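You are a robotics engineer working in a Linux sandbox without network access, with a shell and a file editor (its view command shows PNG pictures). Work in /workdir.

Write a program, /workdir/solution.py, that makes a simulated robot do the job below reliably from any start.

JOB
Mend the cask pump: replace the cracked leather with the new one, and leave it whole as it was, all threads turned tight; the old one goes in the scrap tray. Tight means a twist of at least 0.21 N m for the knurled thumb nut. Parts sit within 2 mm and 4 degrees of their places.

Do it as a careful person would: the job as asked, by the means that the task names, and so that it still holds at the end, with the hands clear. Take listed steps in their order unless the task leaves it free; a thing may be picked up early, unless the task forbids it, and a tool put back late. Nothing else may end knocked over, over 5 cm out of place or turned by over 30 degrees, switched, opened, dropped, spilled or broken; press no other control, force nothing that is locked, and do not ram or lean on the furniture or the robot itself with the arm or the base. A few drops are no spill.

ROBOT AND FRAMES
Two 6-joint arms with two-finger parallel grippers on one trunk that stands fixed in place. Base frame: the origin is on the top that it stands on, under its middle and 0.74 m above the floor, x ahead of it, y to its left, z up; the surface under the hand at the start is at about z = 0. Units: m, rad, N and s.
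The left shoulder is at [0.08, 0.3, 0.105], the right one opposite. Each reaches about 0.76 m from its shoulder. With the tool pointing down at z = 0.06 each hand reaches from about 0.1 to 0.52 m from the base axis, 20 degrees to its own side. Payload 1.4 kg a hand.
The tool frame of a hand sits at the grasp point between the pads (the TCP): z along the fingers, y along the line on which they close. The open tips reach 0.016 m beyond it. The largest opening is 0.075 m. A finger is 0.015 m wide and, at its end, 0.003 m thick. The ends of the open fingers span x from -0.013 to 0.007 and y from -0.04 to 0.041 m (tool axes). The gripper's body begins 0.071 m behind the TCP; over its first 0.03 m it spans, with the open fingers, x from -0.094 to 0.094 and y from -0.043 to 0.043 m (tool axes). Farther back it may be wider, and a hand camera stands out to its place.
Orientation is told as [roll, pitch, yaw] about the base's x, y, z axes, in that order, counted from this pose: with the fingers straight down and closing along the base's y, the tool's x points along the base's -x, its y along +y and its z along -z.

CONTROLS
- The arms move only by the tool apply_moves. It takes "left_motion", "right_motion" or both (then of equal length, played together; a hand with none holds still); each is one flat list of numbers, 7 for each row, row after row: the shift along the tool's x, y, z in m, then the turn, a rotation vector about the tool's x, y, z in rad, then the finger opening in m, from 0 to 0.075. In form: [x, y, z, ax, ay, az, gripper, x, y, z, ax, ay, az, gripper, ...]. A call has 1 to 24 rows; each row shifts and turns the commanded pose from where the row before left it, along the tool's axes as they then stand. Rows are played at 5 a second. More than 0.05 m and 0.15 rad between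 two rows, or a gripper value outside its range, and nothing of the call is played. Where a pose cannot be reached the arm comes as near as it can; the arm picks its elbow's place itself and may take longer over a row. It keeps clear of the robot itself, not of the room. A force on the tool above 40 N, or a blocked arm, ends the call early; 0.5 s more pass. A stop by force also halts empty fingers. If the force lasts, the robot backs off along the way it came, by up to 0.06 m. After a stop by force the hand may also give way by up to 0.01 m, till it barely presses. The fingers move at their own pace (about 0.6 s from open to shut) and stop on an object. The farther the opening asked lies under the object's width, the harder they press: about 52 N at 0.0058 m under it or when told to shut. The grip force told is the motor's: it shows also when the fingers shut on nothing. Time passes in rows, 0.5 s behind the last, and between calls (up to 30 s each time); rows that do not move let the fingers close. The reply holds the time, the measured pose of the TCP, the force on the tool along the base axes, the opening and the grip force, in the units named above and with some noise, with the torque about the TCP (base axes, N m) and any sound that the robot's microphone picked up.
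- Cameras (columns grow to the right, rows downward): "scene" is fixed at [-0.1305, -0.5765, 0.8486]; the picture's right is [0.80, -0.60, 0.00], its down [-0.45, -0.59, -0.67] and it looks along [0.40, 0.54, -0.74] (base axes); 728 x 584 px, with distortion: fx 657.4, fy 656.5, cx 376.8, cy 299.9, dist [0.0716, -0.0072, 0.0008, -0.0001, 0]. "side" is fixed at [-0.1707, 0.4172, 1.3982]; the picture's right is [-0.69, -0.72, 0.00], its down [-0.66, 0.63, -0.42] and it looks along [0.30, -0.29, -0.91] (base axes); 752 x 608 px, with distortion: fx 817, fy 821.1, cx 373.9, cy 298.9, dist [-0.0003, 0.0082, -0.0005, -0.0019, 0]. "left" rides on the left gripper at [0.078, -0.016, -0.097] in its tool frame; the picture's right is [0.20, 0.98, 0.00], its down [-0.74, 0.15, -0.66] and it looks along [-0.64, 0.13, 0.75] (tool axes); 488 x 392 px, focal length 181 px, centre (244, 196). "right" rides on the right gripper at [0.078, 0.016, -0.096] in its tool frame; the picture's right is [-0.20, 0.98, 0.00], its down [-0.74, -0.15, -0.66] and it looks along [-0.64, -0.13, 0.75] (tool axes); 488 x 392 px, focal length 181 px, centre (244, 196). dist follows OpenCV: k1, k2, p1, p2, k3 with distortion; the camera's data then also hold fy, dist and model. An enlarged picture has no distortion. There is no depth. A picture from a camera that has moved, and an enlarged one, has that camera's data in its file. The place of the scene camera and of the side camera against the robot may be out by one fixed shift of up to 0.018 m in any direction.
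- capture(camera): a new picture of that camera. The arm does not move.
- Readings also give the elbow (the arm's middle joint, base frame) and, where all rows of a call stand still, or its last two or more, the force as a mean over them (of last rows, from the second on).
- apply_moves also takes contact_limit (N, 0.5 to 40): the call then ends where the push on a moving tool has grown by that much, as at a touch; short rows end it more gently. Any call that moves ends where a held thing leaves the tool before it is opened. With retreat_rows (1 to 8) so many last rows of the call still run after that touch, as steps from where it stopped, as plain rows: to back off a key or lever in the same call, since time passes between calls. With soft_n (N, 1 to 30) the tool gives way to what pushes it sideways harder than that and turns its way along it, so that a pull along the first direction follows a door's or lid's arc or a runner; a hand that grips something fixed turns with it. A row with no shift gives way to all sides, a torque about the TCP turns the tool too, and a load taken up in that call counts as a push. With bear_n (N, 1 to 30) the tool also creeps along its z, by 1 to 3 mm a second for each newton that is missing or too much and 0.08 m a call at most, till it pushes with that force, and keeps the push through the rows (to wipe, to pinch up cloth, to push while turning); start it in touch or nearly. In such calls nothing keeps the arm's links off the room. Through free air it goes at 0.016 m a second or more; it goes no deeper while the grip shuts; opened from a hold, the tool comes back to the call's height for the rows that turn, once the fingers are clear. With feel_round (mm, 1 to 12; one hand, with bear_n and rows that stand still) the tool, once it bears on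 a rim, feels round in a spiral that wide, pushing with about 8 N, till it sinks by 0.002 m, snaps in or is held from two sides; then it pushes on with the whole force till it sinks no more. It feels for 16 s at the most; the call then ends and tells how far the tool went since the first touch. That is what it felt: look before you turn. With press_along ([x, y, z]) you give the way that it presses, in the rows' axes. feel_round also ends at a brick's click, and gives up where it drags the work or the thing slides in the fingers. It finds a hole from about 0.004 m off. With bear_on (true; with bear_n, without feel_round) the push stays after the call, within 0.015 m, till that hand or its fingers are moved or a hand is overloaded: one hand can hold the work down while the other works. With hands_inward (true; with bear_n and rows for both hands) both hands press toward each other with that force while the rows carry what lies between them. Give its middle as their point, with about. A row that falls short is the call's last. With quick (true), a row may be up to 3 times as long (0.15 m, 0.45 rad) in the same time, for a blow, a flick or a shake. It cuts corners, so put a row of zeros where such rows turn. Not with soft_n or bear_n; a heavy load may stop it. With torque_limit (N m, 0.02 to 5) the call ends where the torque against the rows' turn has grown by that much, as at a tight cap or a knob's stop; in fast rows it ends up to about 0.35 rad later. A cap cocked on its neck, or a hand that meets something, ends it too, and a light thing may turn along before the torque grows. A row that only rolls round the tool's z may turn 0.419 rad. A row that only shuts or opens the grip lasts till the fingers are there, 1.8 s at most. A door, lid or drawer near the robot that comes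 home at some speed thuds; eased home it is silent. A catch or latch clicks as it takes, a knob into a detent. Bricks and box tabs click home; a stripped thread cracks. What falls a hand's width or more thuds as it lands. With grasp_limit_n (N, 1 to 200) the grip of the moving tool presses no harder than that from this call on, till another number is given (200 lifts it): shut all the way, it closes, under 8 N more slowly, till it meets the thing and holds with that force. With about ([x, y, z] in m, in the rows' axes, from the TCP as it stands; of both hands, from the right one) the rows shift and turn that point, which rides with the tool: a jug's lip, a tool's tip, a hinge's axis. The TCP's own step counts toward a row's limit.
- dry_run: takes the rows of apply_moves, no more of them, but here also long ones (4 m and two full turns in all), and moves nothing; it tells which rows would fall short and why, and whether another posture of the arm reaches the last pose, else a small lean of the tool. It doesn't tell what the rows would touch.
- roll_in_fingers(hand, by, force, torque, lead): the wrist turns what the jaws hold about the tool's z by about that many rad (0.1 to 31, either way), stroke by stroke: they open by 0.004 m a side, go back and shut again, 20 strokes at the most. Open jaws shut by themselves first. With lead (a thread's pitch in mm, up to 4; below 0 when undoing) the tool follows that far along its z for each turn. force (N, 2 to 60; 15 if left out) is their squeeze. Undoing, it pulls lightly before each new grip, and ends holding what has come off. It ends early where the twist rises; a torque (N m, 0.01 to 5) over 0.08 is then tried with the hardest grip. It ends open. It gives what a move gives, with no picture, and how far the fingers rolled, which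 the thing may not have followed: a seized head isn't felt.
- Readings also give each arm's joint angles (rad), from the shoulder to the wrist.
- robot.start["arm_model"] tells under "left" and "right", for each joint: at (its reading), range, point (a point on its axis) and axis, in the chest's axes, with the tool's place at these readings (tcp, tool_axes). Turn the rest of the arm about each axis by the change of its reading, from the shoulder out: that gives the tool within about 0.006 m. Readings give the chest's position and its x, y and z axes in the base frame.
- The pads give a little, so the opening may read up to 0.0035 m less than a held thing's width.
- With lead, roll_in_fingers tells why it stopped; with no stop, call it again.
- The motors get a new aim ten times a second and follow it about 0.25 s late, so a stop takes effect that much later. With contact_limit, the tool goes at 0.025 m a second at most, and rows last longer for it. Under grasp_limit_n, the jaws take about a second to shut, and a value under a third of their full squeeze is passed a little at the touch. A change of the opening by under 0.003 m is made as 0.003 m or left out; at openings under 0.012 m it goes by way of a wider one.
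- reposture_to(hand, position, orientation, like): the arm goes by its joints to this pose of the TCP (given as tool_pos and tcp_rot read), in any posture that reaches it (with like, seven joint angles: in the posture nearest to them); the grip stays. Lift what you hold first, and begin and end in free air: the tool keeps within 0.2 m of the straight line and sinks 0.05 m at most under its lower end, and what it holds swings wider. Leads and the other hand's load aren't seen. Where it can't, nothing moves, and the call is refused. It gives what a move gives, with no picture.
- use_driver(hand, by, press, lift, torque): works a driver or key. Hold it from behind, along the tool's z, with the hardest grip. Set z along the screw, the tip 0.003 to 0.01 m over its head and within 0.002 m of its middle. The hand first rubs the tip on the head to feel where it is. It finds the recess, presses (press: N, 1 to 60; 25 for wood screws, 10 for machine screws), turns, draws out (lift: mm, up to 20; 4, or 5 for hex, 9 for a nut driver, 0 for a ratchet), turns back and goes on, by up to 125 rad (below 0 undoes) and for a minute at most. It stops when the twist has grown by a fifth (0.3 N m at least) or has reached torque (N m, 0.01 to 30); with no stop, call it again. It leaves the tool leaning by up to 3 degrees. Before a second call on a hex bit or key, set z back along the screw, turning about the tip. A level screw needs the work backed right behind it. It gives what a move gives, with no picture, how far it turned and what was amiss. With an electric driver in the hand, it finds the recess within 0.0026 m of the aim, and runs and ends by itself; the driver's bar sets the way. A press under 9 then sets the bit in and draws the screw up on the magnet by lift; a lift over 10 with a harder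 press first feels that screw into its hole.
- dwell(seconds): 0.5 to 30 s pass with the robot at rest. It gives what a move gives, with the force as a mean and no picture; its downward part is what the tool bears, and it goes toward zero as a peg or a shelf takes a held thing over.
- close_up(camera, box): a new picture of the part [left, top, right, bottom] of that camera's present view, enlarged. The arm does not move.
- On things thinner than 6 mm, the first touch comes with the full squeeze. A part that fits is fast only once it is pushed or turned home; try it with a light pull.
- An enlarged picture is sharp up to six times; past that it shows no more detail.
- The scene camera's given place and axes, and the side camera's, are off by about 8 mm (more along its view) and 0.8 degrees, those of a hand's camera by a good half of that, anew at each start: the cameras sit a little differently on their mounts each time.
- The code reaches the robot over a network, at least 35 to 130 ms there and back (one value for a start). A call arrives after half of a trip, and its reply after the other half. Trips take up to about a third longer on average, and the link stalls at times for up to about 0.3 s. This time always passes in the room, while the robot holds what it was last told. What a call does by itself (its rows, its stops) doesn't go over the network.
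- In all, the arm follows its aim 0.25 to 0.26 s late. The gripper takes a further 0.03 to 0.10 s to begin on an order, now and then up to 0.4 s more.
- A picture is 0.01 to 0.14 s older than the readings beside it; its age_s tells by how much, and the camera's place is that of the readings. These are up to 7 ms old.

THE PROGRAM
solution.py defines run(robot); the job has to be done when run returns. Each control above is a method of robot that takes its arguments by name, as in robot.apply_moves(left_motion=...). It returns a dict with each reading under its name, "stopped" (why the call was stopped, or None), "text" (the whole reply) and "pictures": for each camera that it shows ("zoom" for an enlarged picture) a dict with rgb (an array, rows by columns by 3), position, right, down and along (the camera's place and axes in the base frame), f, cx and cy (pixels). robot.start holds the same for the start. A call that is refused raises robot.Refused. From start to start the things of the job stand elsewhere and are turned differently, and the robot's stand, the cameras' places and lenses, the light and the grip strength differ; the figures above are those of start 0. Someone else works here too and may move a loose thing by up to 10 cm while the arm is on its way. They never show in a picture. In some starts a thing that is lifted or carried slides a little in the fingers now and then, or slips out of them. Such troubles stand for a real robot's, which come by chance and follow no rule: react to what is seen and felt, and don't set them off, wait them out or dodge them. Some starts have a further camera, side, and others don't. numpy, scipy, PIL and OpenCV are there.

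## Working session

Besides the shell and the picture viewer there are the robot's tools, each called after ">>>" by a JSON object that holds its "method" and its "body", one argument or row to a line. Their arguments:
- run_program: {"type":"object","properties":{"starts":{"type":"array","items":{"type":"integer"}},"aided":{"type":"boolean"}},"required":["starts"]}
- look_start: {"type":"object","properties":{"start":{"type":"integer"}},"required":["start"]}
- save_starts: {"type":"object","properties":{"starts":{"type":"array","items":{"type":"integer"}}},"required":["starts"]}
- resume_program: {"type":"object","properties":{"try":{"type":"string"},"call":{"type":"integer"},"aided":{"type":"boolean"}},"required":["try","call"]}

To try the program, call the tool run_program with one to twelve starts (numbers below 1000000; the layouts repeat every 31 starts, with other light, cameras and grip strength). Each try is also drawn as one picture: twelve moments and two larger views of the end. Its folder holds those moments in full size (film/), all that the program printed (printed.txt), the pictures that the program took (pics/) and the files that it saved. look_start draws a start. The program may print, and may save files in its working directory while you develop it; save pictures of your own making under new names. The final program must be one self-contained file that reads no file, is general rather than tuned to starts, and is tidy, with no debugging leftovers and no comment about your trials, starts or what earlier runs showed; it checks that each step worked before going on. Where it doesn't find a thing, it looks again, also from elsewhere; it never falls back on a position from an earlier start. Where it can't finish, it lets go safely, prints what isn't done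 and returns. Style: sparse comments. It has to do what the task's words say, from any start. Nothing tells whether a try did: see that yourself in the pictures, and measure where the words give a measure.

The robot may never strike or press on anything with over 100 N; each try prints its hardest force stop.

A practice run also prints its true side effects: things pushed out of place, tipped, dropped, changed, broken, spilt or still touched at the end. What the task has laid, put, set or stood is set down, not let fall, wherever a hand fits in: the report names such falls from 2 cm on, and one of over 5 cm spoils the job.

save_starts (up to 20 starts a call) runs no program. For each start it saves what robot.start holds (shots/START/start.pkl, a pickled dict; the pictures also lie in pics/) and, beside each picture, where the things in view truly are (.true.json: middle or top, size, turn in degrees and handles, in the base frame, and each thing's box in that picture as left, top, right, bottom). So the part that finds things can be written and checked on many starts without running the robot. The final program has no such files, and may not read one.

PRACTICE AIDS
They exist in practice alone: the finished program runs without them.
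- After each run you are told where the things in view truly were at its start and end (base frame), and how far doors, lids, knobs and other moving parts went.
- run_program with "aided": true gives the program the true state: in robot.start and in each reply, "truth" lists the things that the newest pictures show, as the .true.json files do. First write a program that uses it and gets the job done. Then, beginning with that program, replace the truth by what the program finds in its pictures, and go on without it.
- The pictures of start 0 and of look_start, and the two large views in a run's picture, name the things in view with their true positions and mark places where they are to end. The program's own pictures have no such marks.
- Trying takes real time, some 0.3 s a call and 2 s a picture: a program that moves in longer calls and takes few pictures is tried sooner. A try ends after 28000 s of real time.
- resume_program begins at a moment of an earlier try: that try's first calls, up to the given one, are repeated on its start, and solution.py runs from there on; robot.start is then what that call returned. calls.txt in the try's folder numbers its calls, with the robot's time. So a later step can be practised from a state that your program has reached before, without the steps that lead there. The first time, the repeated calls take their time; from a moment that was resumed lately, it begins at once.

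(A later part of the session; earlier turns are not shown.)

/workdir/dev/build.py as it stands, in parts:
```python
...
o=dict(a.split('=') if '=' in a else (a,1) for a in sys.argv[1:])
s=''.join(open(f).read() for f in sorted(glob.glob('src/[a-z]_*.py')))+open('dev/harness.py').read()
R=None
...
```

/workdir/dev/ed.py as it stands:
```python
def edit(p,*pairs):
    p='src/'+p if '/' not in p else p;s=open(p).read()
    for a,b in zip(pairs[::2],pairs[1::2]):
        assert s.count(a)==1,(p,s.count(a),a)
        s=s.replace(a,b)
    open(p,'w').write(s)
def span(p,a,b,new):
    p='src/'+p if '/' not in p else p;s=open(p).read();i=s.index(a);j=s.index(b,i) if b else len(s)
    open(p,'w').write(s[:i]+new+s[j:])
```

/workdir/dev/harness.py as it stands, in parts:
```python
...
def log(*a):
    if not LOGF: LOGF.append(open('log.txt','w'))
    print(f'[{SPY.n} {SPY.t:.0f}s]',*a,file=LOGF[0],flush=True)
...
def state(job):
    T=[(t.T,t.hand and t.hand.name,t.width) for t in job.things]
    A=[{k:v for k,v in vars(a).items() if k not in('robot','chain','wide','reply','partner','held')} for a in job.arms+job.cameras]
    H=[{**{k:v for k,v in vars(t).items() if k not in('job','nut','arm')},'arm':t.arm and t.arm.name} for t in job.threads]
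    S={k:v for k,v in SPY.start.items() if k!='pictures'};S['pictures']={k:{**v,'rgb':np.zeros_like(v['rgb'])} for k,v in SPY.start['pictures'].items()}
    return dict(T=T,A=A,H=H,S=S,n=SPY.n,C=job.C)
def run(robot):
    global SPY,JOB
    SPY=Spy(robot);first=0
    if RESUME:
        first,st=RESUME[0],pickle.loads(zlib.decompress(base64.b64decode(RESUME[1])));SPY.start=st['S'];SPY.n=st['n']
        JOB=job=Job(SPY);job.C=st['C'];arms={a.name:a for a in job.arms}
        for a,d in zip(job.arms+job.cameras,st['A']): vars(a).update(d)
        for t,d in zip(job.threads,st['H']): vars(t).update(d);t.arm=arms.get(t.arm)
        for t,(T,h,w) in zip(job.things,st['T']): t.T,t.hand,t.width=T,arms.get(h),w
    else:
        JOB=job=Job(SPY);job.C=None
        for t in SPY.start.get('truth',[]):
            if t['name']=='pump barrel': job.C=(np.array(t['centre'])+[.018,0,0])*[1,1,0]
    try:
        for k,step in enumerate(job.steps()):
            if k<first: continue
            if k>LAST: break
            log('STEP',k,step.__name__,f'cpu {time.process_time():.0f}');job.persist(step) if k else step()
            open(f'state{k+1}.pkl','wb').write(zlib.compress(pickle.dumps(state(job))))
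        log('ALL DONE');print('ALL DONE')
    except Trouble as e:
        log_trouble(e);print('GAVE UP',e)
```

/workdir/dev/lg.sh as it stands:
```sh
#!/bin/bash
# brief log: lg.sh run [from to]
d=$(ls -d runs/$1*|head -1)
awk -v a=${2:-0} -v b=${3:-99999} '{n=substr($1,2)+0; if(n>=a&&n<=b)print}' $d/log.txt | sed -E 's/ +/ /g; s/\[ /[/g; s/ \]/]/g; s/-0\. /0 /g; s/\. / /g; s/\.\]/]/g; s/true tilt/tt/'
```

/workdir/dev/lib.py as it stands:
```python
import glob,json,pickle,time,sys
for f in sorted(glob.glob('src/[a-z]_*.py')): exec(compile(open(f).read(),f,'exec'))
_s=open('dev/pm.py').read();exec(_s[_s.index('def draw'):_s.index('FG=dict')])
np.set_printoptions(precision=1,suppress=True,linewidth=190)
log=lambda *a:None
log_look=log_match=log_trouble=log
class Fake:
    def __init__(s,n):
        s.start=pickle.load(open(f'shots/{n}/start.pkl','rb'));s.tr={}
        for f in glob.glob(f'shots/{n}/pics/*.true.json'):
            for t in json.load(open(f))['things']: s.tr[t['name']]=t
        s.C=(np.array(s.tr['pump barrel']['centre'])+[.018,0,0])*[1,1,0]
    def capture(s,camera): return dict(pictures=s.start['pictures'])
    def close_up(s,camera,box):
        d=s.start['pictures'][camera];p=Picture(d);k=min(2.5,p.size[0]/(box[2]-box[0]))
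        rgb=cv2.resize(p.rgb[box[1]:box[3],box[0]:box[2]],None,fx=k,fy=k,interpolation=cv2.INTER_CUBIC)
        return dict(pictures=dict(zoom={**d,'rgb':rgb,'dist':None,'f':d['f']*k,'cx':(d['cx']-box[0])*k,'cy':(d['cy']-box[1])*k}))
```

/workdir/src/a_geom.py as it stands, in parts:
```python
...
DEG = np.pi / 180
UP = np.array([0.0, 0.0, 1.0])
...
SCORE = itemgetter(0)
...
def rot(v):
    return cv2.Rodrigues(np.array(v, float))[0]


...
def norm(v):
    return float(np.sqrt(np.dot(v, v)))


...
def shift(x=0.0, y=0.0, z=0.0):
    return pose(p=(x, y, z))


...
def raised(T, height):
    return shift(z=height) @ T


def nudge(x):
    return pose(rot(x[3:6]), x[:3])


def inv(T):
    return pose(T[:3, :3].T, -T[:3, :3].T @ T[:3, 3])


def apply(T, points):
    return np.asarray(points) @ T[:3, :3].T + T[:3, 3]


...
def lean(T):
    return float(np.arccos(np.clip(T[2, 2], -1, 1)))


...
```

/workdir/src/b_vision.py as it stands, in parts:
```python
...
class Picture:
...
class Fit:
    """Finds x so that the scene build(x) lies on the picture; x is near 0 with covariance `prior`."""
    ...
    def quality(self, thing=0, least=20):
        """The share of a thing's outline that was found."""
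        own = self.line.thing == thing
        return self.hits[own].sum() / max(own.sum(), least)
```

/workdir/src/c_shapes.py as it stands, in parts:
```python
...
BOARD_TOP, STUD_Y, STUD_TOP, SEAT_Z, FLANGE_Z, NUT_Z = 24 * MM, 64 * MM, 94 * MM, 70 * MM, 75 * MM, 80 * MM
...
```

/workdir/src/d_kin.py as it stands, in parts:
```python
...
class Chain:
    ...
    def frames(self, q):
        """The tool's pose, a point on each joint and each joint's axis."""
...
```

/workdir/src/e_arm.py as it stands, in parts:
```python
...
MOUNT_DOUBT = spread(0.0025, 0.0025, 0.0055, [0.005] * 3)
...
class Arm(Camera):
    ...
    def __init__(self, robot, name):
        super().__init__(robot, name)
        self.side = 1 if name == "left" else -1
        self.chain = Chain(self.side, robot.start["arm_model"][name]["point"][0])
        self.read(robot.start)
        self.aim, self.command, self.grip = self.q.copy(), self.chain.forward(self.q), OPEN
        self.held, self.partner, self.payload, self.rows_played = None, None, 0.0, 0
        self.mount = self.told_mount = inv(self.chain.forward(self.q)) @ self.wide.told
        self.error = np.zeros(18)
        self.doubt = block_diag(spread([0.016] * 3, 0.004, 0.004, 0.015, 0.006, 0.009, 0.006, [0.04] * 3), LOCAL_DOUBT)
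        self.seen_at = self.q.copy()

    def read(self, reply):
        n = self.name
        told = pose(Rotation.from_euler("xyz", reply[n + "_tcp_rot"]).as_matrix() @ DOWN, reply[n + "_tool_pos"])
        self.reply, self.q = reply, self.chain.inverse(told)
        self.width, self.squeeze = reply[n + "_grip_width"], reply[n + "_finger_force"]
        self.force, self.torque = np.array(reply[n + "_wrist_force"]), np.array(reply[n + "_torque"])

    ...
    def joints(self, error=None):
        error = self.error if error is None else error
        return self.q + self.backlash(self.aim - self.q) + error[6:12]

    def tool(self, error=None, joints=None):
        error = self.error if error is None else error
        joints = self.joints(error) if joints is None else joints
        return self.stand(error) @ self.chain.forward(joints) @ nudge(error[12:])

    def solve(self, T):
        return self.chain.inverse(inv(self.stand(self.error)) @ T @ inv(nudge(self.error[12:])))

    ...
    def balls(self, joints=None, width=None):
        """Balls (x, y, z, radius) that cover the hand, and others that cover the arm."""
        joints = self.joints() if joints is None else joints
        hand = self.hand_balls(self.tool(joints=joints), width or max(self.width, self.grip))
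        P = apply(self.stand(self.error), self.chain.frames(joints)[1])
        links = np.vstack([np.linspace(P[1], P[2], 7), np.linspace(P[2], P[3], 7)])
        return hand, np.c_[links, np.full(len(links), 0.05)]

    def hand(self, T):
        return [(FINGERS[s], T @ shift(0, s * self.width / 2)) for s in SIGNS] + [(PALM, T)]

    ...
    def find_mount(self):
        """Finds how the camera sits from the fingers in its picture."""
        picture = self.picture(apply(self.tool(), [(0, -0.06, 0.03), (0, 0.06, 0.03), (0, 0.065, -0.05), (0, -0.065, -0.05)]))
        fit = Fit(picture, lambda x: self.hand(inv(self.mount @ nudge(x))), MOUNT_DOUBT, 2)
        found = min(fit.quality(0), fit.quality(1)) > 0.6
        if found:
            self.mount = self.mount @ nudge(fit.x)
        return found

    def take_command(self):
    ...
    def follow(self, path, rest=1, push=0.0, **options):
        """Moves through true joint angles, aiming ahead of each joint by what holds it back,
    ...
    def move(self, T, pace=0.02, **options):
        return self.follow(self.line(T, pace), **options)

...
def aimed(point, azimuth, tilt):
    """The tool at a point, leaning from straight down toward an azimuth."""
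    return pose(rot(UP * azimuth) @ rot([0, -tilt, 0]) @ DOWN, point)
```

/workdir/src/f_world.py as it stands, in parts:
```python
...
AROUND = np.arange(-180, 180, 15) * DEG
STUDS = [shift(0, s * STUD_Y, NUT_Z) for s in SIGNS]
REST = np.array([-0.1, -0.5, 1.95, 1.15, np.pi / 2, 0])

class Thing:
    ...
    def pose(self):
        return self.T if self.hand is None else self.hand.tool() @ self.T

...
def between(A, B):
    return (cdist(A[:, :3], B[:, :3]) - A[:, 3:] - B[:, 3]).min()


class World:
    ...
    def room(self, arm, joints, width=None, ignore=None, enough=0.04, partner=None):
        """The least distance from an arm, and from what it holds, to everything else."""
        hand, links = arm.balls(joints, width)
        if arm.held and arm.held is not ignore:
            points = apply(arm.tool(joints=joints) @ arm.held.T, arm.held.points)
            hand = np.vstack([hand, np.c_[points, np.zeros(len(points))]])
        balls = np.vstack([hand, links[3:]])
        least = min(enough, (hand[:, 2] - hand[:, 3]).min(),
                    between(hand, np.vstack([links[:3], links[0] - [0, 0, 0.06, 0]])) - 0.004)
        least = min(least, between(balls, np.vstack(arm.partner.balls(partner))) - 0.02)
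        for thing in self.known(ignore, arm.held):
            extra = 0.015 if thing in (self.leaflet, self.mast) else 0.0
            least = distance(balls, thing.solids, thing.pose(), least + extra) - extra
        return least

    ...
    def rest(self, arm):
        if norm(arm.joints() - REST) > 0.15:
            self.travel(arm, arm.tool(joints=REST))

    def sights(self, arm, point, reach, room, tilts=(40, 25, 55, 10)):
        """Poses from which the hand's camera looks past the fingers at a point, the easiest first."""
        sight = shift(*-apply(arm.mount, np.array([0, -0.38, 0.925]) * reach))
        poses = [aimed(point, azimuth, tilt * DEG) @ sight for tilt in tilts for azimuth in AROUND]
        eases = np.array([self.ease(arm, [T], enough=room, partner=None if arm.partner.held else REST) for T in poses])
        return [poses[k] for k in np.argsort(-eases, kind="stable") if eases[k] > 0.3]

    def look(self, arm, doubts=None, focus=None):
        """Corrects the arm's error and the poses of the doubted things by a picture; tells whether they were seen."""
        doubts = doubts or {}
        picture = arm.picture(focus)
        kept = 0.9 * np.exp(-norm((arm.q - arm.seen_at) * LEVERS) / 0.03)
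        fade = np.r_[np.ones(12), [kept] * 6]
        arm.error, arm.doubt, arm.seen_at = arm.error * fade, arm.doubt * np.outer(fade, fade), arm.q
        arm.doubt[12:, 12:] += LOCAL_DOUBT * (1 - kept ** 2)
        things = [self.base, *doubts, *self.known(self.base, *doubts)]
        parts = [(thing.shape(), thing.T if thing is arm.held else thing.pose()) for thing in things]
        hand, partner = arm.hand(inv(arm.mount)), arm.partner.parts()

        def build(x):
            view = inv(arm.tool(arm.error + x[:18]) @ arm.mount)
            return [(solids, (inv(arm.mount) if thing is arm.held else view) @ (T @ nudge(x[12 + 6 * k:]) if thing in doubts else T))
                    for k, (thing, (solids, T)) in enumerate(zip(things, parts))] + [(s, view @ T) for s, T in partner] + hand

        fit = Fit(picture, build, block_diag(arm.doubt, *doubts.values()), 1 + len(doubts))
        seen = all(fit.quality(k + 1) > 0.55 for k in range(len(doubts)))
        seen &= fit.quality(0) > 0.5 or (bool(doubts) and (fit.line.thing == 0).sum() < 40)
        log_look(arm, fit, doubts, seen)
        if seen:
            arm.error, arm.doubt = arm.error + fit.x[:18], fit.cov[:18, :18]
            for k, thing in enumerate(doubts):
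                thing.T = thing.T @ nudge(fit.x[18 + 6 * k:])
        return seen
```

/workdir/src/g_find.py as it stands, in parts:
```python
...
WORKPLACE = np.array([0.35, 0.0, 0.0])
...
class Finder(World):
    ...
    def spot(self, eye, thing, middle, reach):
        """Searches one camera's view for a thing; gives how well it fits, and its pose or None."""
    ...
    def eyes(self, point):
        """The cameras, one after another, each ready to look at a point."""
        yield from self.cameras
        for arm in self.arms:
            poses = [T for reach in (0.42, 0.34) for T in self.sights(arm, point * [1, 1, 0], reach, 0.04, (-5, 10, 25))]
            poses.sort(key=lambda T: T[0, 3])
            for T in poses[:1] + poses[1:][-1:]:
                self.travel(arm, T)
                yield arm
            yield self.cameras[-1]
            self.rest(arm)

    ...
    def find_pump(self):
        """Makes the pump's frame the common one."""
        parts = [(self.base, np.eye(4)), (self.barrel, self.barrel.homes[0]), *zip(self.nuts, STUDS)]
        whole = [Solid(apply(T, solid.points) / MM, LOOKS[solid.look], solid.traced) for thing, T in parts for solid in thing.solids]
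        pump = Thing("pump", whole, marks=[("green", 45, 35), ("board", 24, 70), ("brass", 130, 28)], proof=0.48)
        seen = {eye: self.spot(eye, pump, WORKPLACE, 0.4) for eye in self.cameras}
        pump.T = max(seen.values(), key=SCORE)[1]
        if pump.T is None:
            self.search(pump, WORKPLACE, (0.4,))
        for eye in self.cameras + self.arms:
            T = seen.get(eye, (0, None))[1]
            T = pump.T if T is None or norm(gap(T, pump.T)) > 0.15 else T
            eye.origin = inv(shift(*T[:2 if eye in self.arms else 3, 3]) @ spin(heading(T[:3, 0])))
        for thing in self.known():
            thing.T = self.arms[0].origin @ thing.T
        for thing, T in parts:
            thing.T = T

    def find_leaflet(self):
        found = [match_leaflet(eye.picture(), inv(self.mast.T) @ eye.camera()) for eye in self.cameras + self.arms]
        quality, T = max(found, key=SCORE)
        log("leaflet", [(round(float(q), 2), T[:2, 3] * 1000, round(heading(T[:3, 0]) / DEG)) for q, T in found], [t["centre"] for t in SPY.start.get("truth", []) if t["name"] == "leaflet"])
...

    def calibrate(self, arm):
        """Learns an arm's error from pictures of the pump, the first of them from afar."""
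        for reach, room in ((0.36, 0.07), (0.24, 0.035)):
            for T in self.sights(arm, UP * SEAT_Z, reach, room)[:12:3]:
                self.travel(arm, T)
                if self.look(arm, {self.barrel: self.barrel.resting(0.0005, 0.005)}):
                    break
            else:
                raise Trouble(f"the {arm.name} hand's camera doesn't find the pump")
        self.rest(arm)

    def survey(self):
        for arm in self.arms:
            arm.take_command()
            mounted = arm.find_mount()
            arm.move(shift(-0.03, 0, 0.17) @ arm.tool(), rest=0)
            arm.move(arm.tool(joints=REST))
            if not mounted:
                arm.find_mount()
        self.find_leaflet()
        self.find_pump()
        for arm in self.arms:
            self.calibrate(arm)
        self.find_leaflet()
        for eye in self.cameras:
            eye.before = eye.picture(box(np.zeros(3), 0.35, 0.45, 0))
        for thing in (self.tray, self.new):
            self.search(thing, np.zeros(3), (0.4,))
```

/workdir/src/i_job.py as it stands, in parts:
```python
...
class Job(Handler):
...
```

View /workdir/runs/029_start25/film.png

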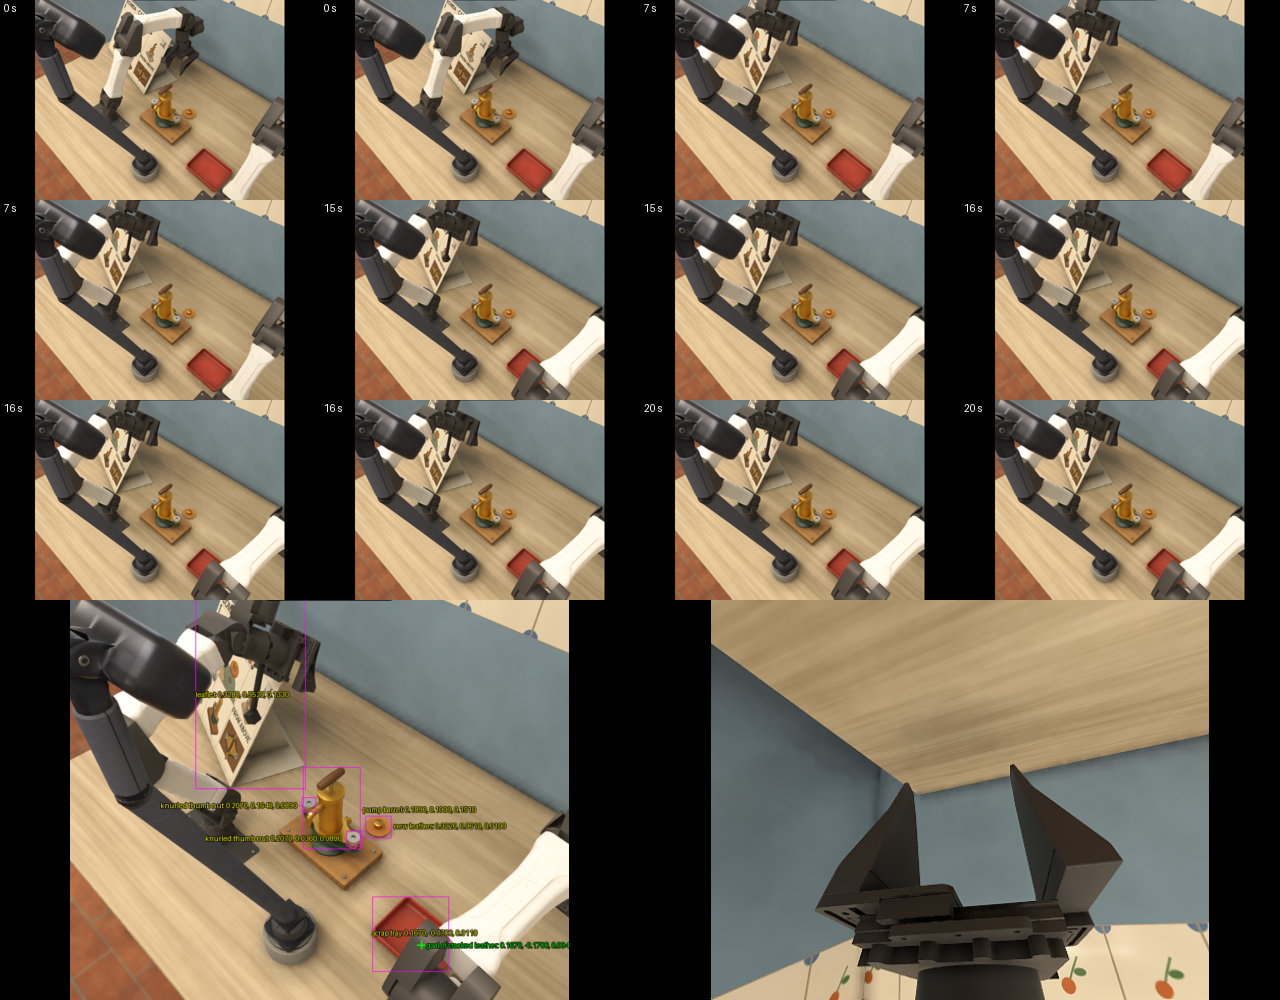

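```bash
cd /workdir && python - <<'E'
exec(open('dev/lib.py').read())
r=Fake(25);j=Job(r);a=j.arms[0]
for q in ([-.1,-.5,1.95,1.15],[-.1,-.5,1.6,1.3],[-.1,-.7,1.8,1.2],[-.1,-.9,2.1,1.1],[-.1,-.9,2.3,.8],[-.1,-1.0,2.5,.7],[-.1,-1.0,2.4,1.1]):
    q=np.r_[q,np.pi/2,0];T,P,_=a.chain.frames(q);h,l=a.balls(q)
    print(q,T[:3,3]*1000,round(180-lean(T)/DEG),'elbow',P[2]*1000,'wrist',P[3]*1000,'hand x max',(h[:,0]+h[:,3]).max().round(3),'z min',(h[:,2]-h[:,3]).min().round(3),'self',between(h,l[:3]).round(3))
np.set_printoptions(precision=2)
for s in (25,12,10,26,0):
    r=Fake(s);a=Job(r).arms[0];T=a.tool();print(s,T[:3,3],a.q)
    for h,t in ((.1,0),(.15,0),(.2,0),(.2,20),(.2,30)):
        print('  ',h,t,a.solve(raised(T,h)@pose(rot([0,-t*DEG,0]))))
E
```

```text
[-0.1 -0.5  1.9  1.1  1.6  0. ] [274.5 321.5 197.2] 31 elbow [-46.  289.4 336.7] wrist [188.8 312.9 425.8] hand x max 0.333 z min 0.182 self 0.055
[-0.1 -0.5  1.6  1.3  1.6  0. ] [273.4 321.4 294.4] 42 elbow [-46.  289.4 336.7] wrist [144.1 308.4 501.3] hand x max 0.31 z min 0.28 self 0.096
[-0.1 -0.7  1.8  1.2  1.6  0. ] [250.  319.1 278.6] 48 elbow [-89.3 285.  306.9] wrist [100.9 304.1 471.5] hand x max 0.276 z min 0.265 self 0.074
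[-0.1 -0.9  2.1  1.1  1.6  0. ] [228.8 316.9 220.9] 48 elbow [-125.9  281.4  269.1] wrist [ 79.7 302.  413.8] hand x max 0.255 z min 0.207 self 0.036
[-0.1 -0.9  2.3  0.8  1.6  0. ] [271.8 321.2 192.9] 54 elbow [-125.9  281.4  269.1] wrist [104.2 304.4 369.9] hand x max 0.291 z min 0.165 self 0.028
[-0.1 -1.   2.5  0.7  1.6  0. ] [265.4 320.6 147.8] 54 elbow [-141.1  279.8  247.6] wrist [ 97.8 303.8 324.8] hand x max 0.284 z min 0.12 self -0.008
[-0.1 -1.   2.4  1.1  1.6  0. ] [197.  313.7 129.6] 37 elbow [-141.1  279.8  247.6] wrist [ 88.9 302.9 348.4] hand x max 0.245 z min 0.115 self -0.026
25 [0.39 0.22 0.13] [0.2  0.44 1.28 1.43 1.56 0.2 ]
   0.1 0 [0.2  0.68 0.46 2.01 1.56 0.2 ]
   0.15 0 [0.2  0.72 0.24 2.19 1.56 0.2 ]
   0.2 0 [0.2  0.67 0.24 2.25 1.56 0.2 ]
   0.2 20 [0.24 0.55 0.24 2.03 1.64 0.22]
   0.2 30 [0.26 0.39 0.44 1.81 1.69 0.23]
12 [0.39 0.22 0.11] [0.21 0.43 1.35 1.37 1.56 0.2 ]
   0.1 0 [0.21 0.58 0.7  1.86 1.56 0.2 ]
   0.15 0 [0.21 0.74 0.24 2.17 1.56 0.2 ]
   0.2 0 [0.21 0.68 0.24 2.23 1.56 0.2 ]
   0.2 20 [0.24 0.56 0.24 2.01 1.64 0.22]
   0.2 30 [0.26 0.26 0.74 1.64 1.69 0.23]
10 [0.31 0.29 0.13] [0.01 0.08 1.72 1.35 1.55 0.02]
   0.1 0 [0.01 0.17 1.21 1.77 1.55 0.02]
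   0.15 0 [0.01 0.32 0.77 2.06 1.55 0.02]
   0.2 0 [0.01 0.53 0.24 2.38 1.55 0.02]
   0.2 20 [0.02 0.17 0.67 1.96 1.56 0.03]
   0.2 30 [ 0.02 -0.06  0.99  1.69  1.57  0.03]
26 [0.31 0.29 0.12] [0.01 0.07 1.78 1.3  1.55 0.02]
   0.1 0 [0.01 0.14 1.3  1.71 1.55 0.02]
   0.15 0 [0.01 0.26 0.93 1.96 1.55 0.02]
   0.2 0 [0.01 0.54 0.24 2.37 1.55 0.02]
   0.2 20 [0.02 0.08 0.87 1.85 1.56 0.03]
   0.2 30 [ 0.02 -0.11  1.12  1.62  1.57  0.03]
0 [0.4  0.29 0.11] [0.01 0.44 1.34 1.37 1.55 0.02]
   0.1 0 [0.01 0.59 0.7  1.87 1.55 0.02]
   0.15 0 [0.01 0.74 0.24 2.17 1.55 0.02]
   0.2 0 [0.01 0.68 0.24 2.23 1.55 0.02]
   0.2 20 [0.01 0.56 0.24 2.01 1.56 0.02]
   0.2 30 [0.02 0.24 0.76 1.63 1.57 0.03]
```

```bash
cd /workdir && python - <<'E'
exec(open('dev/ed.py').read())
edit('f_world.py','REST = np.array([-0.1, -0.5, 1.95, 1.15, np.pi / 2, 0])','REST = np.array([-0.1, -0.7, 1.8, 1.2, np.pi / 2, 0])',
'''        least = min(enough, (hand[:, 2] - hand[:, 3]).min(),
                    between(hand, np.vstack([links[:3], links[0] - [0, 0, 0.06, 0]])) - 0.004)
        least = min(least, between(balls, np.vstack(arm.partner.balls(partner))) - 0.02)
''','''        own = between(hand, np.vstack([links[:3], links[0] - [0, 0, 0.06, 0]])) - 0.004
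        other = between(balls, np.vstack(arm.partner.balls(partner))) - 0.02
        least = min(enough, (hand[:, 2] - hand[:, 3]).min(), 4 * own, other)
''')
span('f_world.py','    def sights','    def look','''    def sights(self, arm, point, reach, room, tilts=(40, 25, 55, 10)):
        """Poses from which the hand's camera looks past the fingers at a point, the best first."""
        options = []
        for (right, down), scale in product(((0, -0.4), (0, -0.7), (0.5, -0.5), (-0.5, -0.5)), (1, 0.82)):
            sight = shift(*-apply(arm.mount, np.array([right, down, 1]) * reach * scale / norm([right, down, 1])))
            for T in (aimed(point, azimuth, tilt * DEG) @ sight for tilt in tilts for azimuth in AROUND):
                ease = self.ease(arm, [T], enough=room, partner=None if arm.partner.held else REST)
                if ease > 0.3:
                    options.append((ease * scale / norm([right, down, 1]), T))
            if len(options) > 8:
                break
        return [T for _, T in sorted(options, key=SCORE, reverse=True)]

''')
edit('g_find.py','''        seen = {eye: self.spot(eye, pump, WORKPLACE, 0.4) for eye in self.cameras}
''','''        seen = {eye: self.spot(eye, pump, WORKPLACE, 0.4) for eye in self.cameras}
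        for arm in self.arms:
            arm.follow(np.linspace(arm.joints(), np.r_[arm.q[0], REST[1:]], 14))
        seen = {eye: max(seen[eye], self.spot(eye, pump, WORKPLACE, 0.4), key=SCORE) for eye in self.cameras}
''','''        """Makes the pump's frame the common one."""''','''        """Looks before and after drawing the arms back, and makes the pump's frame the common one."""''',
'''            mounted = arm.find_mount()
            arm.move(shift(-0.03, 0, 0.17) @ arm.tool(), rest=0)
            arm.move(arm.tool(joints=REST))
            if not mounted:
                arm.find_mount()
        self.find_leaflet()
        self.find_pump()
        for arm in self.arms:
            self.calibrate(arm)
        self.find_leaflet()
''','''            arm.find_mount()
        self.find_pump()
        self.find_leaflet()
        for arm in self.arms:
            arm.find_mount()
            self.rest(arm)
        for arm in self.arms:
            self.calibrate(arm)
''','''self.sights(arm, UP * SEAT_Z, reach, room)[:12:3]''','''self.sights(arm, UP * SEAT_Z, reach, room)[:8:2]''',
'''            poses = [T for reach in (0.42, 0.34) for T in self.sights(arm, point * [1, 1, 0], reach, 0.04, (-5, 10, 25))]
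            poses.sort(key=lambda T: T[0, 3])
''','''            poses = sorted(self.sights(arm, point * [1, 1, 0], 0.4, 0.04, (5, 20, 35)), key=lambda T: T[0, 3])
''')
edit('e_arm.py','''        fit = Fit(picture, lambda x: self.hand(inv(self.mount @ nudge(x))), MOUNT_DOUBT, 2)
        found = min(fit.quality(0), fit.quality(1)) > 0.6
        if found:
            self.mount = self.mount @ nudge(fit.x)
        return found
''','''        fit = Fit(picture, lambda x: self.hand(inv(self.told_mount @ nudge(x))), MOUNT_DOUBT, 2)
        found = min(fit.quality(0), fit.quality(1)), self.told_mount @ nudge(fit.x)
        log("mount", self.name, round(found[0], 2), fit.x * 1000)
        self.mount_quality, self.mount = max((self.mount_quality, self.mount), found, key=SCORE)
''','''        self.error = np.zeros(18)
''','''        self.error, self.mount_quality = np.zeros(18), 0.6
''')
edit('dev/harness.py',"""'partner','held')} for a in job.arms+job.cameras]""","""'partner','held','before')}|dict(before=a.before and dict(rgb=cv2.imencode('.png',a.before.rgb)[1],f=a.before.f,cx=a.before.centre[0]+.5,cy=a.before.centre[1]+.5,right=a.before.told[:3,0],down=a.before.told[:3,1],along=a.before.told[:3,2],position=a.before.told[:3,3])) for a in job.arms+job.cameras]""",
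"""        for t,d in zip(job.threads""","""        for a in job.cameras: a.before=Picture({**a.before,'rgb':cv2.imdecode(a.before['rgb'],1)})
        for t,d in zip(job.threads""")
E
python dev/build.py
```

```text
(no output)
```

>>> {"method": "run_program", "body": {
  "starts": [0,3,25,8],
  "aided": true
}}

```text
start 0: the program ran to its end; ended at 2236 s after 1504 calls; force stops 0; side effects: none; picture: runs/030_start0/film.png
truly, at the start (base frame, m): new leather middle [0.154, 0.122, 0.01], turned -126.0 degrees; pump barrel middle [0.239, -0.05, 0.151], turned -90.0 degrees; knurled thumb nut middle [0.257, 0.014, 0.089], turned -90.0 degrees; knurled thumb nut middle [0.257, -0.114, 0.089], turned -90.0 degrees; scrap top [0.217, -0.32, 0.004], turned -90.0 degrees; leaflet middle [0.516, 0.344, 0.133], turned -82.0 degrees; scrap tray middle [0.217, -0.32, 0.011], turned -90.0 degrees
truly, at the end (base frame, m): new leather middle [0.257, -0.049, 0.08], turned -99.0 degrees; pump barrel middle [0.239, -0.051, 0.151], turned -90.0 degrees; knurled thumb nut middle [0.257, 0.014, 0.088], turned -41.0 degrees; knurled thumb nut middle [0.257, -0.114, 0.088], turned -107.0 degrees; cracked leather middle [0.215, -0.32, 0.014], turned -149.0 degrees; scrap top [0.217, -0.32, 0.004], turned -90.0 degrees; scrap tray middle [0.217, -0.32, 0.011], turned -90.0 degrees; leaflet middle [0.516, 0.344, 0.133], turned -82.0 degrees
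ALL DONE

start 3: the program ran to its end; ended at 1418 s after 1020 calls; force stops 0; side effects: none; picture: runs/030_start3/film.png
truly, at the start (base frame, m): new leather middle [0.279, 0.383, 0.01], turned 28.0 degrees; pump barrel middle [0.239, 0.15, 0.151], turned -90.0 degrees; knurled thumb nut middle [0.257, 0.214, 0.089], turned -90.0 degrees; knurled thumb nut middle [0.257, 0.086, 0.089], turned -90.0 degrees; scrap top [0.217, -0.12, 0.004], turned -90.0 degrees; leaflet middle [0.509, 0.535, 0.133], turned -85.0 degrees; scrap tray middle [0.217, -0.12, 0.011], turned -90.0 degrees
truly, at the end (base frame, m): new leather middle [0.257, 0.151, 0.08], turned -1.0 degrees; pump barrel middle [0.238, 0.149, 0.151], turned -90.0 degrees; knurled thumb nut middle [0.349, 0.141, 0.009], turned -114.0 degrees; knurled thumb nut middle [0.354, 0.007, 0.009], turned 156.0 degrees; cracked leather middle [0.219, -0.122, 0.014], turned -106.0 degrees; scrap top [0.218, -0.122, 0.004], turned -90.0 degrees; scrap tray middle [0.218, -0.122, 0.011], turned -90.0 degrees; leaflet middle [0.509, 0.535, 0.133], turned -85.0 degrees
Held up: the new leather isn't seen.
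Held up: the barrel doesn't go down over the studs.
Held up: the nut isn't seen.
Held up: no hand can take the nut.
Held up: no hand can take the nut.
Held up: no hand can take the nut.
Held up: no hand can take the nut.
Held up: no hand can take the nut.
Held up: no hand can take the nut.
Held up: no hand can take the nut.
GAVE UP no hand can take the nut

start 25: the program ran to its end; ended at 2032 s after 1054 calls; force stops 0; side effects: none; picture: runs/030_start25/film.png
truly, at the start (base frame, m): new leather middle [0.322, 0.061, 0.01], turned 65.0 degrees; pump barrel middle [0.189, 0.1, 0.151], turned -90.0 degrees; knurled thumb nut middle [0.207, 0.164, 0.089], turned -90.0 degrees; knurled thumb nut middle [0.207, 0.036, 0.089], turned -90.0 degrees; scrap top [0.167, -0.17, 0.004], turned -90.0 degrees; leaflet middle [0.398, 0.472, 0.133], turned -104.0 degrees; scrap tray middle [0.167, -0.17, 0.011], turned -90.0 degrees
truly, at the end (base frame, m): new leather middle [0.207, 0.099, 0.08], turned 78.0 degrees; pump barrel middle [0.285, 0.288, 0.076], turned -49.0 degrees; knurled thumb nut middle [0.338, 0.16, 0.009], turned -124.0 degrees; knurled thumb nut middle [0.316, -0.036, 0.009], turned 176.0 degrees; cracked leather middle [0.164, -0.169, 0.014], turned -75.0 degrees; scrap top [0.167, -0.17, 0.004], turned -90.0 degrees; leaflet middle [0.395, 0.544, 0.133], turned -108.0 degrees; scrap tray middle [0.167, -0.17, 0.011], turned -90.0 degrees
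Held up: the barrel isn't seen.
Held up: the barrel isn't seen.
Held up: the barrel isn't between the fingers.
Held up: the barrel doesn't stand where it was put.
Held up: the barrel isn't seen.
Held up: the barrel isn't between the fingers.
Held up: the barrel isn't seen.
Held up: the barrel isn't seen.
Held up: the barrel isn't seen.
Held up: the barrel isn't seen.
Held up: the barrel isn't seen.
Held up: the barrel isn't seen.
GAVE UP the barrel isn't seen

start 8: the program ran to its end; ended at 2229 s after 1574 calls; force stops 0; side effects: none; picture: runs/030_start8/film.png
truly, at the start (base frame, m): new leather middle [0.229, 0.171, 0.01], turned -118.0 degrees; pump barrel middle [0.289, 0.0, 0.151], turned -90.0 degrees; knurled thumb nut middle [0.307, 0.064, 0.089], turned -90.0 degrees; knurled thumb nut middle [0.307, -0.064, 0.089], turned -90.0 degrees; scrap top [0.267, -0.27, 0.004], turned -90.0 degrees; leaflet middle [0.553, 0.204, 0.133], turned -104.0 degrees; scrap tray middle [0.267, -0.27, 0.011], turned -90.0 degrees
truly, at the end (base frame, m): new leather middle [0.307, 0.0, 0.08], turned -115.0 degrees; pump barrel middle [0.289, -0.001, 0.151], turned -89.0 degrees; knurled thumb nut middle [0.307, 0.064, 0.088], turned -75.0 degrees; knurled thumb nut middle [0.307, -0.064, 0.088], turned -84.0 degrees; cracked leather middle [0.265, -0.271, 0.014], turned -149.0 degrees; scrap top [0.269, -0.271, 0.004], turned -90.0 degrees; scrap tray middle [0.269, -0.271, 0.011], turned -90.0 degrees; leaflet middle [0.553, 0.204, 0.133], turned -104.0 degrees
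Held up: the right arm was stopped on its way.
ALL DONE
```

```bash
cd /workdir; for s in 0 8; do dev/lg.sh 030_start$s | grep -v " turn \|look . OK\|lowered\|match\|STEP" | cut -c1-200; done; dev/lg.sh 030_start0 1330 | grep "turn\|STEP" | cut -c1-120
```

```text
[2 1s] mount left 0.89 [2.3 -0.2 -9.3 2 0 -1.8]
[4 2s] mount right 0.98 [0.9 2.8 0.6 -2.9 0.2 -1.2]
[22 15s] leaflet [(0.87, array([496.8, 343.8]), 6), (0.92, array([499.9, 341.4]), 12), (0.87, array([488.1, 349.1]), 12), (0.24, array([662 , 206.7]), -30)] [[0.516, 0.344, 0.133]]
[23 15s] mount left 0.9 [2.3 -0.4 -9.1 1.8 0 -1.4]
[24 15s] mount right 0.99 [0.8 2.8 0.6 -2.5 0.2 -1.1]
[40 56s] strokes left 45 -120 -40 14.7
[296 440s] pull 1.5 [4.2 -2.3 -9.9]
[309 458s] pull 6.2 [0.5 0 -2.5]
[312 464s] look l FAIL q0.63/139 [-1.2 -1.7 0.4] | nut q0.55/18 d[-0.1 -0.1 0.1 -4 2.3 0] at[124.7 55 8.1] lean 0.5 err[2.8 -1.1 0.6] tt 1
[313 464s] look l FAIL q0.62/141 [-1.2 -1.7 0.3] | nut q0.30/20 d[0.4 0.7 7.4 98.6 -55.9 -0.2] at[124.1 55.6 15.5] lean 7.3 err[2.9 -1.2 7.9] tt 1
[322 473s] strokes right 45 40 100 10.9
[642 944s] pull -0.8 [-2.2 4.5 -13.6]
[653 959s] pull 7.5 [-1.8 1.2 -2.4]
[663 972s] take barrel right 1.0 15 55
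[690 1013s] take cracked leather right 0.95 0 30
[712 1046s] take new leather left 0.96 -121 40
[747 1103s] take barrel right 0.96 4 55
[767 1137s] above [0.1 0.3 0.2 6.2 1.8 -5.5] [-0.5 -2 -7.2]
[775 1144s] above [1.4 0.4 0.6 4.1 -1.5 -4.3] [-0.5 2.4 -4.3]
[783 1157s] strokes left 45 -120 -40 14.7
[783 1157s] take nut left 1.0 -152 45
[1032 1531s] strokes right 45 40 100 10.9
[1032 1531s] take nut right 1.0 26 45
[1504 2236s] ALL DONE
[2 1s] mount left 0.84 [1.2 -0.3 -8.7 -0.3 3.1 4.3]
[4 2s] mount right 0.97 [1.1 -1.8 5.9 1.1 0 -2.9]
[26 23s] leaflet [(0.95, array([543.7, 201.3]), -12), (0.83, array([543.7, 201.3]), -12), (0.77, array([525.5, 216.3]), -6), (0.32, array([509.7, -17.2]), -30)] [[0.553, 0.204, 0.133]]
[27 23s] mount left 0.8 [1.2 -0.4 -8.6 -0.4 3.4 4.5]
[28 23s] mount right 0.98 [1.2 -1.9 6 1 0 -2.4]
[44 65s] strokes left 45 -105 -40 12.2
[343 485s] pull 1.6 [3.7 -2.9 -8.8]
[355 501s] pull 2.1 [3.7 -2.3 -10]
[366 516s] pull 6.3 [0.4 0.7 -2.3]
[377 530s] strokes right 45 40 105 12.3
[657 932s] pull 0.8 [-1.4 4.1 -11.1]
[666 944s] pull 0.6 [-1.7 3.7 -9.9]
[678 961s] pull 6.1 [-0.3 0.5 -1.7]
[689 974s] take barrel right 0.99 30 55
[718 1015s] take cracked leather right 1.0 15 40
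[719 1017s] STOP right stopped in row 4 (right hand): the held thing left the tool; the commanded pose is now the measured one []
[720 1018s] TROUBLE the right arm was stopped on its way ['persist:1665', 'scrap_old:1584', 'take:1277', 'pick:1221', 'travel:921']
[720 1018s] take cracked leather right 1.0 15 40
[745 1053s] take new leather left 0.97 -89 40
[776 1104s] take barrel right 0.99 20 55
[795 1137s] above [0.1 -0.3 0.6 -1 -0.5 -3.7] [-0.4 -0.3 -7.3]
[797 1138s] above [0.3 -0.4 -0.4 -4.4 -0.7 -1.8] [0.7 1.9 -4.7]
[804 1147s] strokes left 45 -105 -40 12.1
[804 1147s] take nut left 1.0 -128 45
[1114 1582s] strokes right 45 40 110 12.4
[1114 1582s] take nut right 1.0 31 45
[1574 2229s] ALL DONE
[1335 1974s] turn -60 -1831 twist 0.0 [0.1 0 1.4] [1.3 -0.2 0.5] h 0.83 0.81
[1343 1987s] turn -60 -1891 twist 0.04 [0.3 -0.3 0.9] [2.8 -0.1 1.1] h 0.63 0.63
[1351 1999s] turn -60 -1950 twist 0.04 [0.6 -0.1 1.1] [-0.6 -0.1 3] h 0.42 0.42
[1355 2004s] STEP 7 tighten_nuts cpu 60
[1364 2020s] turn -7 -1900 twist 0.06 [0.1 0.3 1.1] [-0.7 -0.9 2.4] h 0.54 0.5
[1365 2022s] turn -7 -1907 twist 0.1 [0 0.1 1.2] [-0.2 -0.6 1.3] h 0.52 0.48
[1366 2023s] turn -7 -1913 twist 0.09 [-0.1 0 0.9] [-1.9 0.8 -0.9] h 0.5 0.46
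[1367 2025s] turn -7 -1920 twist 0.05 [0.2 0 0.8] [-2.1 2.1 -0.2] h 0.47 0.43
[1368 2026s] turn -7 -1927 twist 0.02 [0.1 0.1 0.7] [-2.7 1.3 -1.1] h 0.45 0.41
[1369 2028s] turn -7 -1934 twist 0.07 [-0.2 0.2 0.6] [-3.8 1.3 0.6] h 0.43 0.39
[1370 2029s] turn -7 -1941 twist 0.08 [-0.4 0.3 0.4] [-2.5 1.2 0.4] h 0.4 0.36
[1371 2030s] turn -7 -1948 twist 0.11 [-0.5 0.5 0.3] [-3.5 1.3 0.5] h 0.38 0.34
[1372 2032s] turn -7 -1955 twist 0.07 [-0.7 0.5 0.1] [-3.5 1.1 0.1] h 0.35 0.31
[1373 2033s] turn -7 -1962 twist 0.07 [-0.9 0.6 -0] [-4.3 1.2 -0.6] h 0.33 0.29
[1374 2035s] turn -7 -1970 twist 0.06 [-1.2 0.9 -0.3] [-3.7 1.7 0.6] h 0.3 0.26
[1387 2057s] turn -7 -1956 twist 0.01 [0.4 0 0.6] [1.4 -1.9 1.7] h 0.4 0.4
[1388 2059s] turn -7 -1963 twist 0.08 [0.3 -0.1 0.6] [1.3 -1.2 1.6] h 0.38 0.38
[1389 2060s] turn -7 -1969 twist 0.08 [0.3 0.1 0.8] [1.4 0.2 2.2] h 0.35 0.35
[1390 2062s] turn -7 -1976 twist 0.1 [0.5 -0.1 1.1] [1.7 -2.4 1] h 0.33 0.33
[1391 2063s] turn -7 -1983 twist 0.08 [0.4 0.2 1.1] [1 -2.1 2.1] h 0.31 0.31
[1392 2065s] turn -7 -1990 twist 0.07 [0.5 0.3 1.1] [1.4 -2 1.6] h 0.28 0.28
[1393 2066s] turn -7 -1996 twist 0.03 [0.5 0.2 1.2] [0.6 -1 2.5] h 0.26 0.26
[1394 2068s] turn -7 -2003 twist 0.04 [0.8 0 1.1] [1 0.1 3.2] h 0.24 0.24
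[1395 2069s] turn -7 -2010 twist 0.05 [0.7 0.1 1.1] [4 0.9 -2] h 0.21 0.21
[1406 2082s] turn -7 -2017 twist 0.06 [0.1 0 0.2] [1.3 -1.2 1] h 0.19 0.2
[1407 2084s] turn -7 -2023 twist 0.06 [-0.1 0 0.3] [0.5 -0.4 0.1] h 0.17 0.18
[1408 2085s] turn -7 -2029 twist 0.07 [0 0.3 0.3] [1.7 -1 0.1] h 0.15 0.16
[1409 2087s] turn -7 -2036 twist 0.07 [0.2 0.1 0.2] [1.3 -1.7 1.1] h 0.12 0.14
[1410 2089s] turn -7 -2043 twist 0.09 [0 0.2 0.6] [0.3 -1.8 0] h 0.1 0.11
[1411 2090s] turn -7 -2049 twist 0.06 [-0.1 0.2 0.5] [1.4 -0.6 2.3] h 0.08 0.09
[1412 2092s] turn -7 -2055 twist 0.05 [0.1 0.2 0.6] [0.5 0.2 2] h 0.06 0.07
[1413 2093s] turn -7 -2062 twist 0.05 [0.4 0.1 0.5] [0.7 -0.6 2.1] h 0.03 0.05
[1414 2094s] turn -7 -2069 twist 0.05 [0.4 0.2 0.5] [1.2 -1.1 2.7] h 0.01 0.02
[1428 2116s] turn -7 -1976 twist 0.07 [0 -0.1 0.3] [0.2 -2.2 2.1] h 0.28 0.23
[1429 2118s] turn -7 -1983 twist 0.06 [-0.1 -0.3 0.3] [-0.4 -0.7 1.6] h 0.25 0.21
[1430 2119s] turn -7 -1990 twist 0.07 [-0.3 -0.3 -0.1] [-3 0.8 0.2] h 0.23 0.19
[1431 2121s] turn -7 -1997 twist 0.06 [-0.2 -0.3 -0.1] [-3 -0.1 -0.7] h 0.2 0.16
[1432 2122s] turn -7 -2004 twist 0.06 [-0.4 -0.3 -0.2] [-3.6 1.2 0.1] h 0.18 0.14
[1433 2124s] turn -7 -2011 twist 0.04 [-0.7 -0.2 -0.3] [-3.3 1.5 -0.2] h 0.16 0.11
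[1434 2125s] turn -7 -2018 twist 0.02 [-0.9 0 -0.5] [-2.9 0.8 0.1] h 0.13 0.09
[1435 2126s] turn -7 -2025 twist 0.07 [-1.1 0.2 -0.9] [-4.5 1.7 -0.2] h 0.11 0.06
[1436 2128s] turn -7 -2032 twist 0.09 [-1.3 0.5 -1] [-3.7 1.4 -0.7] h 0.08 0.04
[1437 2129s] turn -7 -2039 twist 0.07 [-1.6 0.8 -1.3] [-4.2 -0.2 0.4] h 0.06 0.01
[1438 2131s] turn -7 -2047 twist 0.07 [-1.8 1.1 -1.5] [-4.3 1.1 0.2] h 0.03 -0.01
[1453 2155s] turn -7 -2075 twist 0.08 [0 0 -0.4] [0.8 -0.5 -0.4] h -0.01 -0.06
[1454 2157s] turn -7 -2082 twist 0.15 [0 0.2 -0.3] [1.8 -1.1 0.4] h -0.04 -0.08
[1455 2158s] turn -7 -2088 twist 0.19 [0.4 0.3 -0.2] [1.8 -0.8 0.4] h -0.06 -0.1
[1456 2160s] turn -7 -2094 twist -0.01 [0.6 1.4 -0.2] [1.5 -0.6 0.6] h -0.08 -0.13
[1457 2161s] turn -7 -2100 twist 0.25 [0.6 1 0.1] [1.9 -0.8 1.1] h -0.1 -0.15
[1458 2163s] turn -7 -2106 twist 0.33 [0.9 0.9 0.2] [2.7 -2.2 1.3] h -0.12 -0.17
[1459 2164s] turn -7 -2112 twist 0.25 [1.4 0.8 0.3] [2 -0.2 1.5] h -0.14 -0.19
[1460 2166s] turn -7 -2118 twist 0.54 [1.5 0.7 0.4] [4.4 -2.6 1] h -0.16 -0.21
[1475 2189s] turn -7 -2053 twist 0.04 [0.2 -0.7 0.3] [0.3 -0.8 1.6] h -0.02 -0.02
[1476 2190s] turn -7 -2060 twist 0.06 [0 -0.9 0.3] [-0.3 -1.4 1.7] h -0.05 -0.05
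[1477 2192s] turn -7 -2067 twist 0.09 [-0.2 -0.8 0] [-2.5 1.5 -1.7] h -0.07 -0.07
[1478 2193s] turn -7 -2074 twist 0.09 [-0.5 -0.9 0] [-2 -0.1 -0.6] h -0.09 -0.09
[1479 2195s] turn -7 -2080 twist 0.07 [-0.5 -0.8 -0.2] [-2.2 0.8 -0.4] h -0.12 -0.12
[1480 2196s] turn -7 -2087 twist 0.08 [-0.8 -0.8 -0.3] [-2.9 1.6 0.1] h -0.14 -0.14
[1481 2198s] turn -7 -2094 twist 0.09 [-1.1 -0.6 -0.4] [-4.2 0.8 -0.1] h -0.16 -0.16
[1482 2199s] turn -7 -2101 twist 0.08 [-1.2 -0.3 -0.6] [-3 -0.2 -0.4] h -0.19 -0.19
[1483 2201s] turn -7 -2109 twist 0.05 [-1.4 -0.1 -0.8] [-3.3 1.4 -1] h -0.22 -0.22
[1484 2202s] turn -7 -2115 twist 0.57 [-1.7 0.5 -0.7] [-4.7 -0.1 -0.7] h -0.24 -0.24
[1499 2226s] turn -7 -2124 twist 0.75 [0.5 0 -0.6] [2.8 -1.9 1.5] h -0.18 -0.17
[1503 2231s] STEP 8 stand_back cpu 62
```

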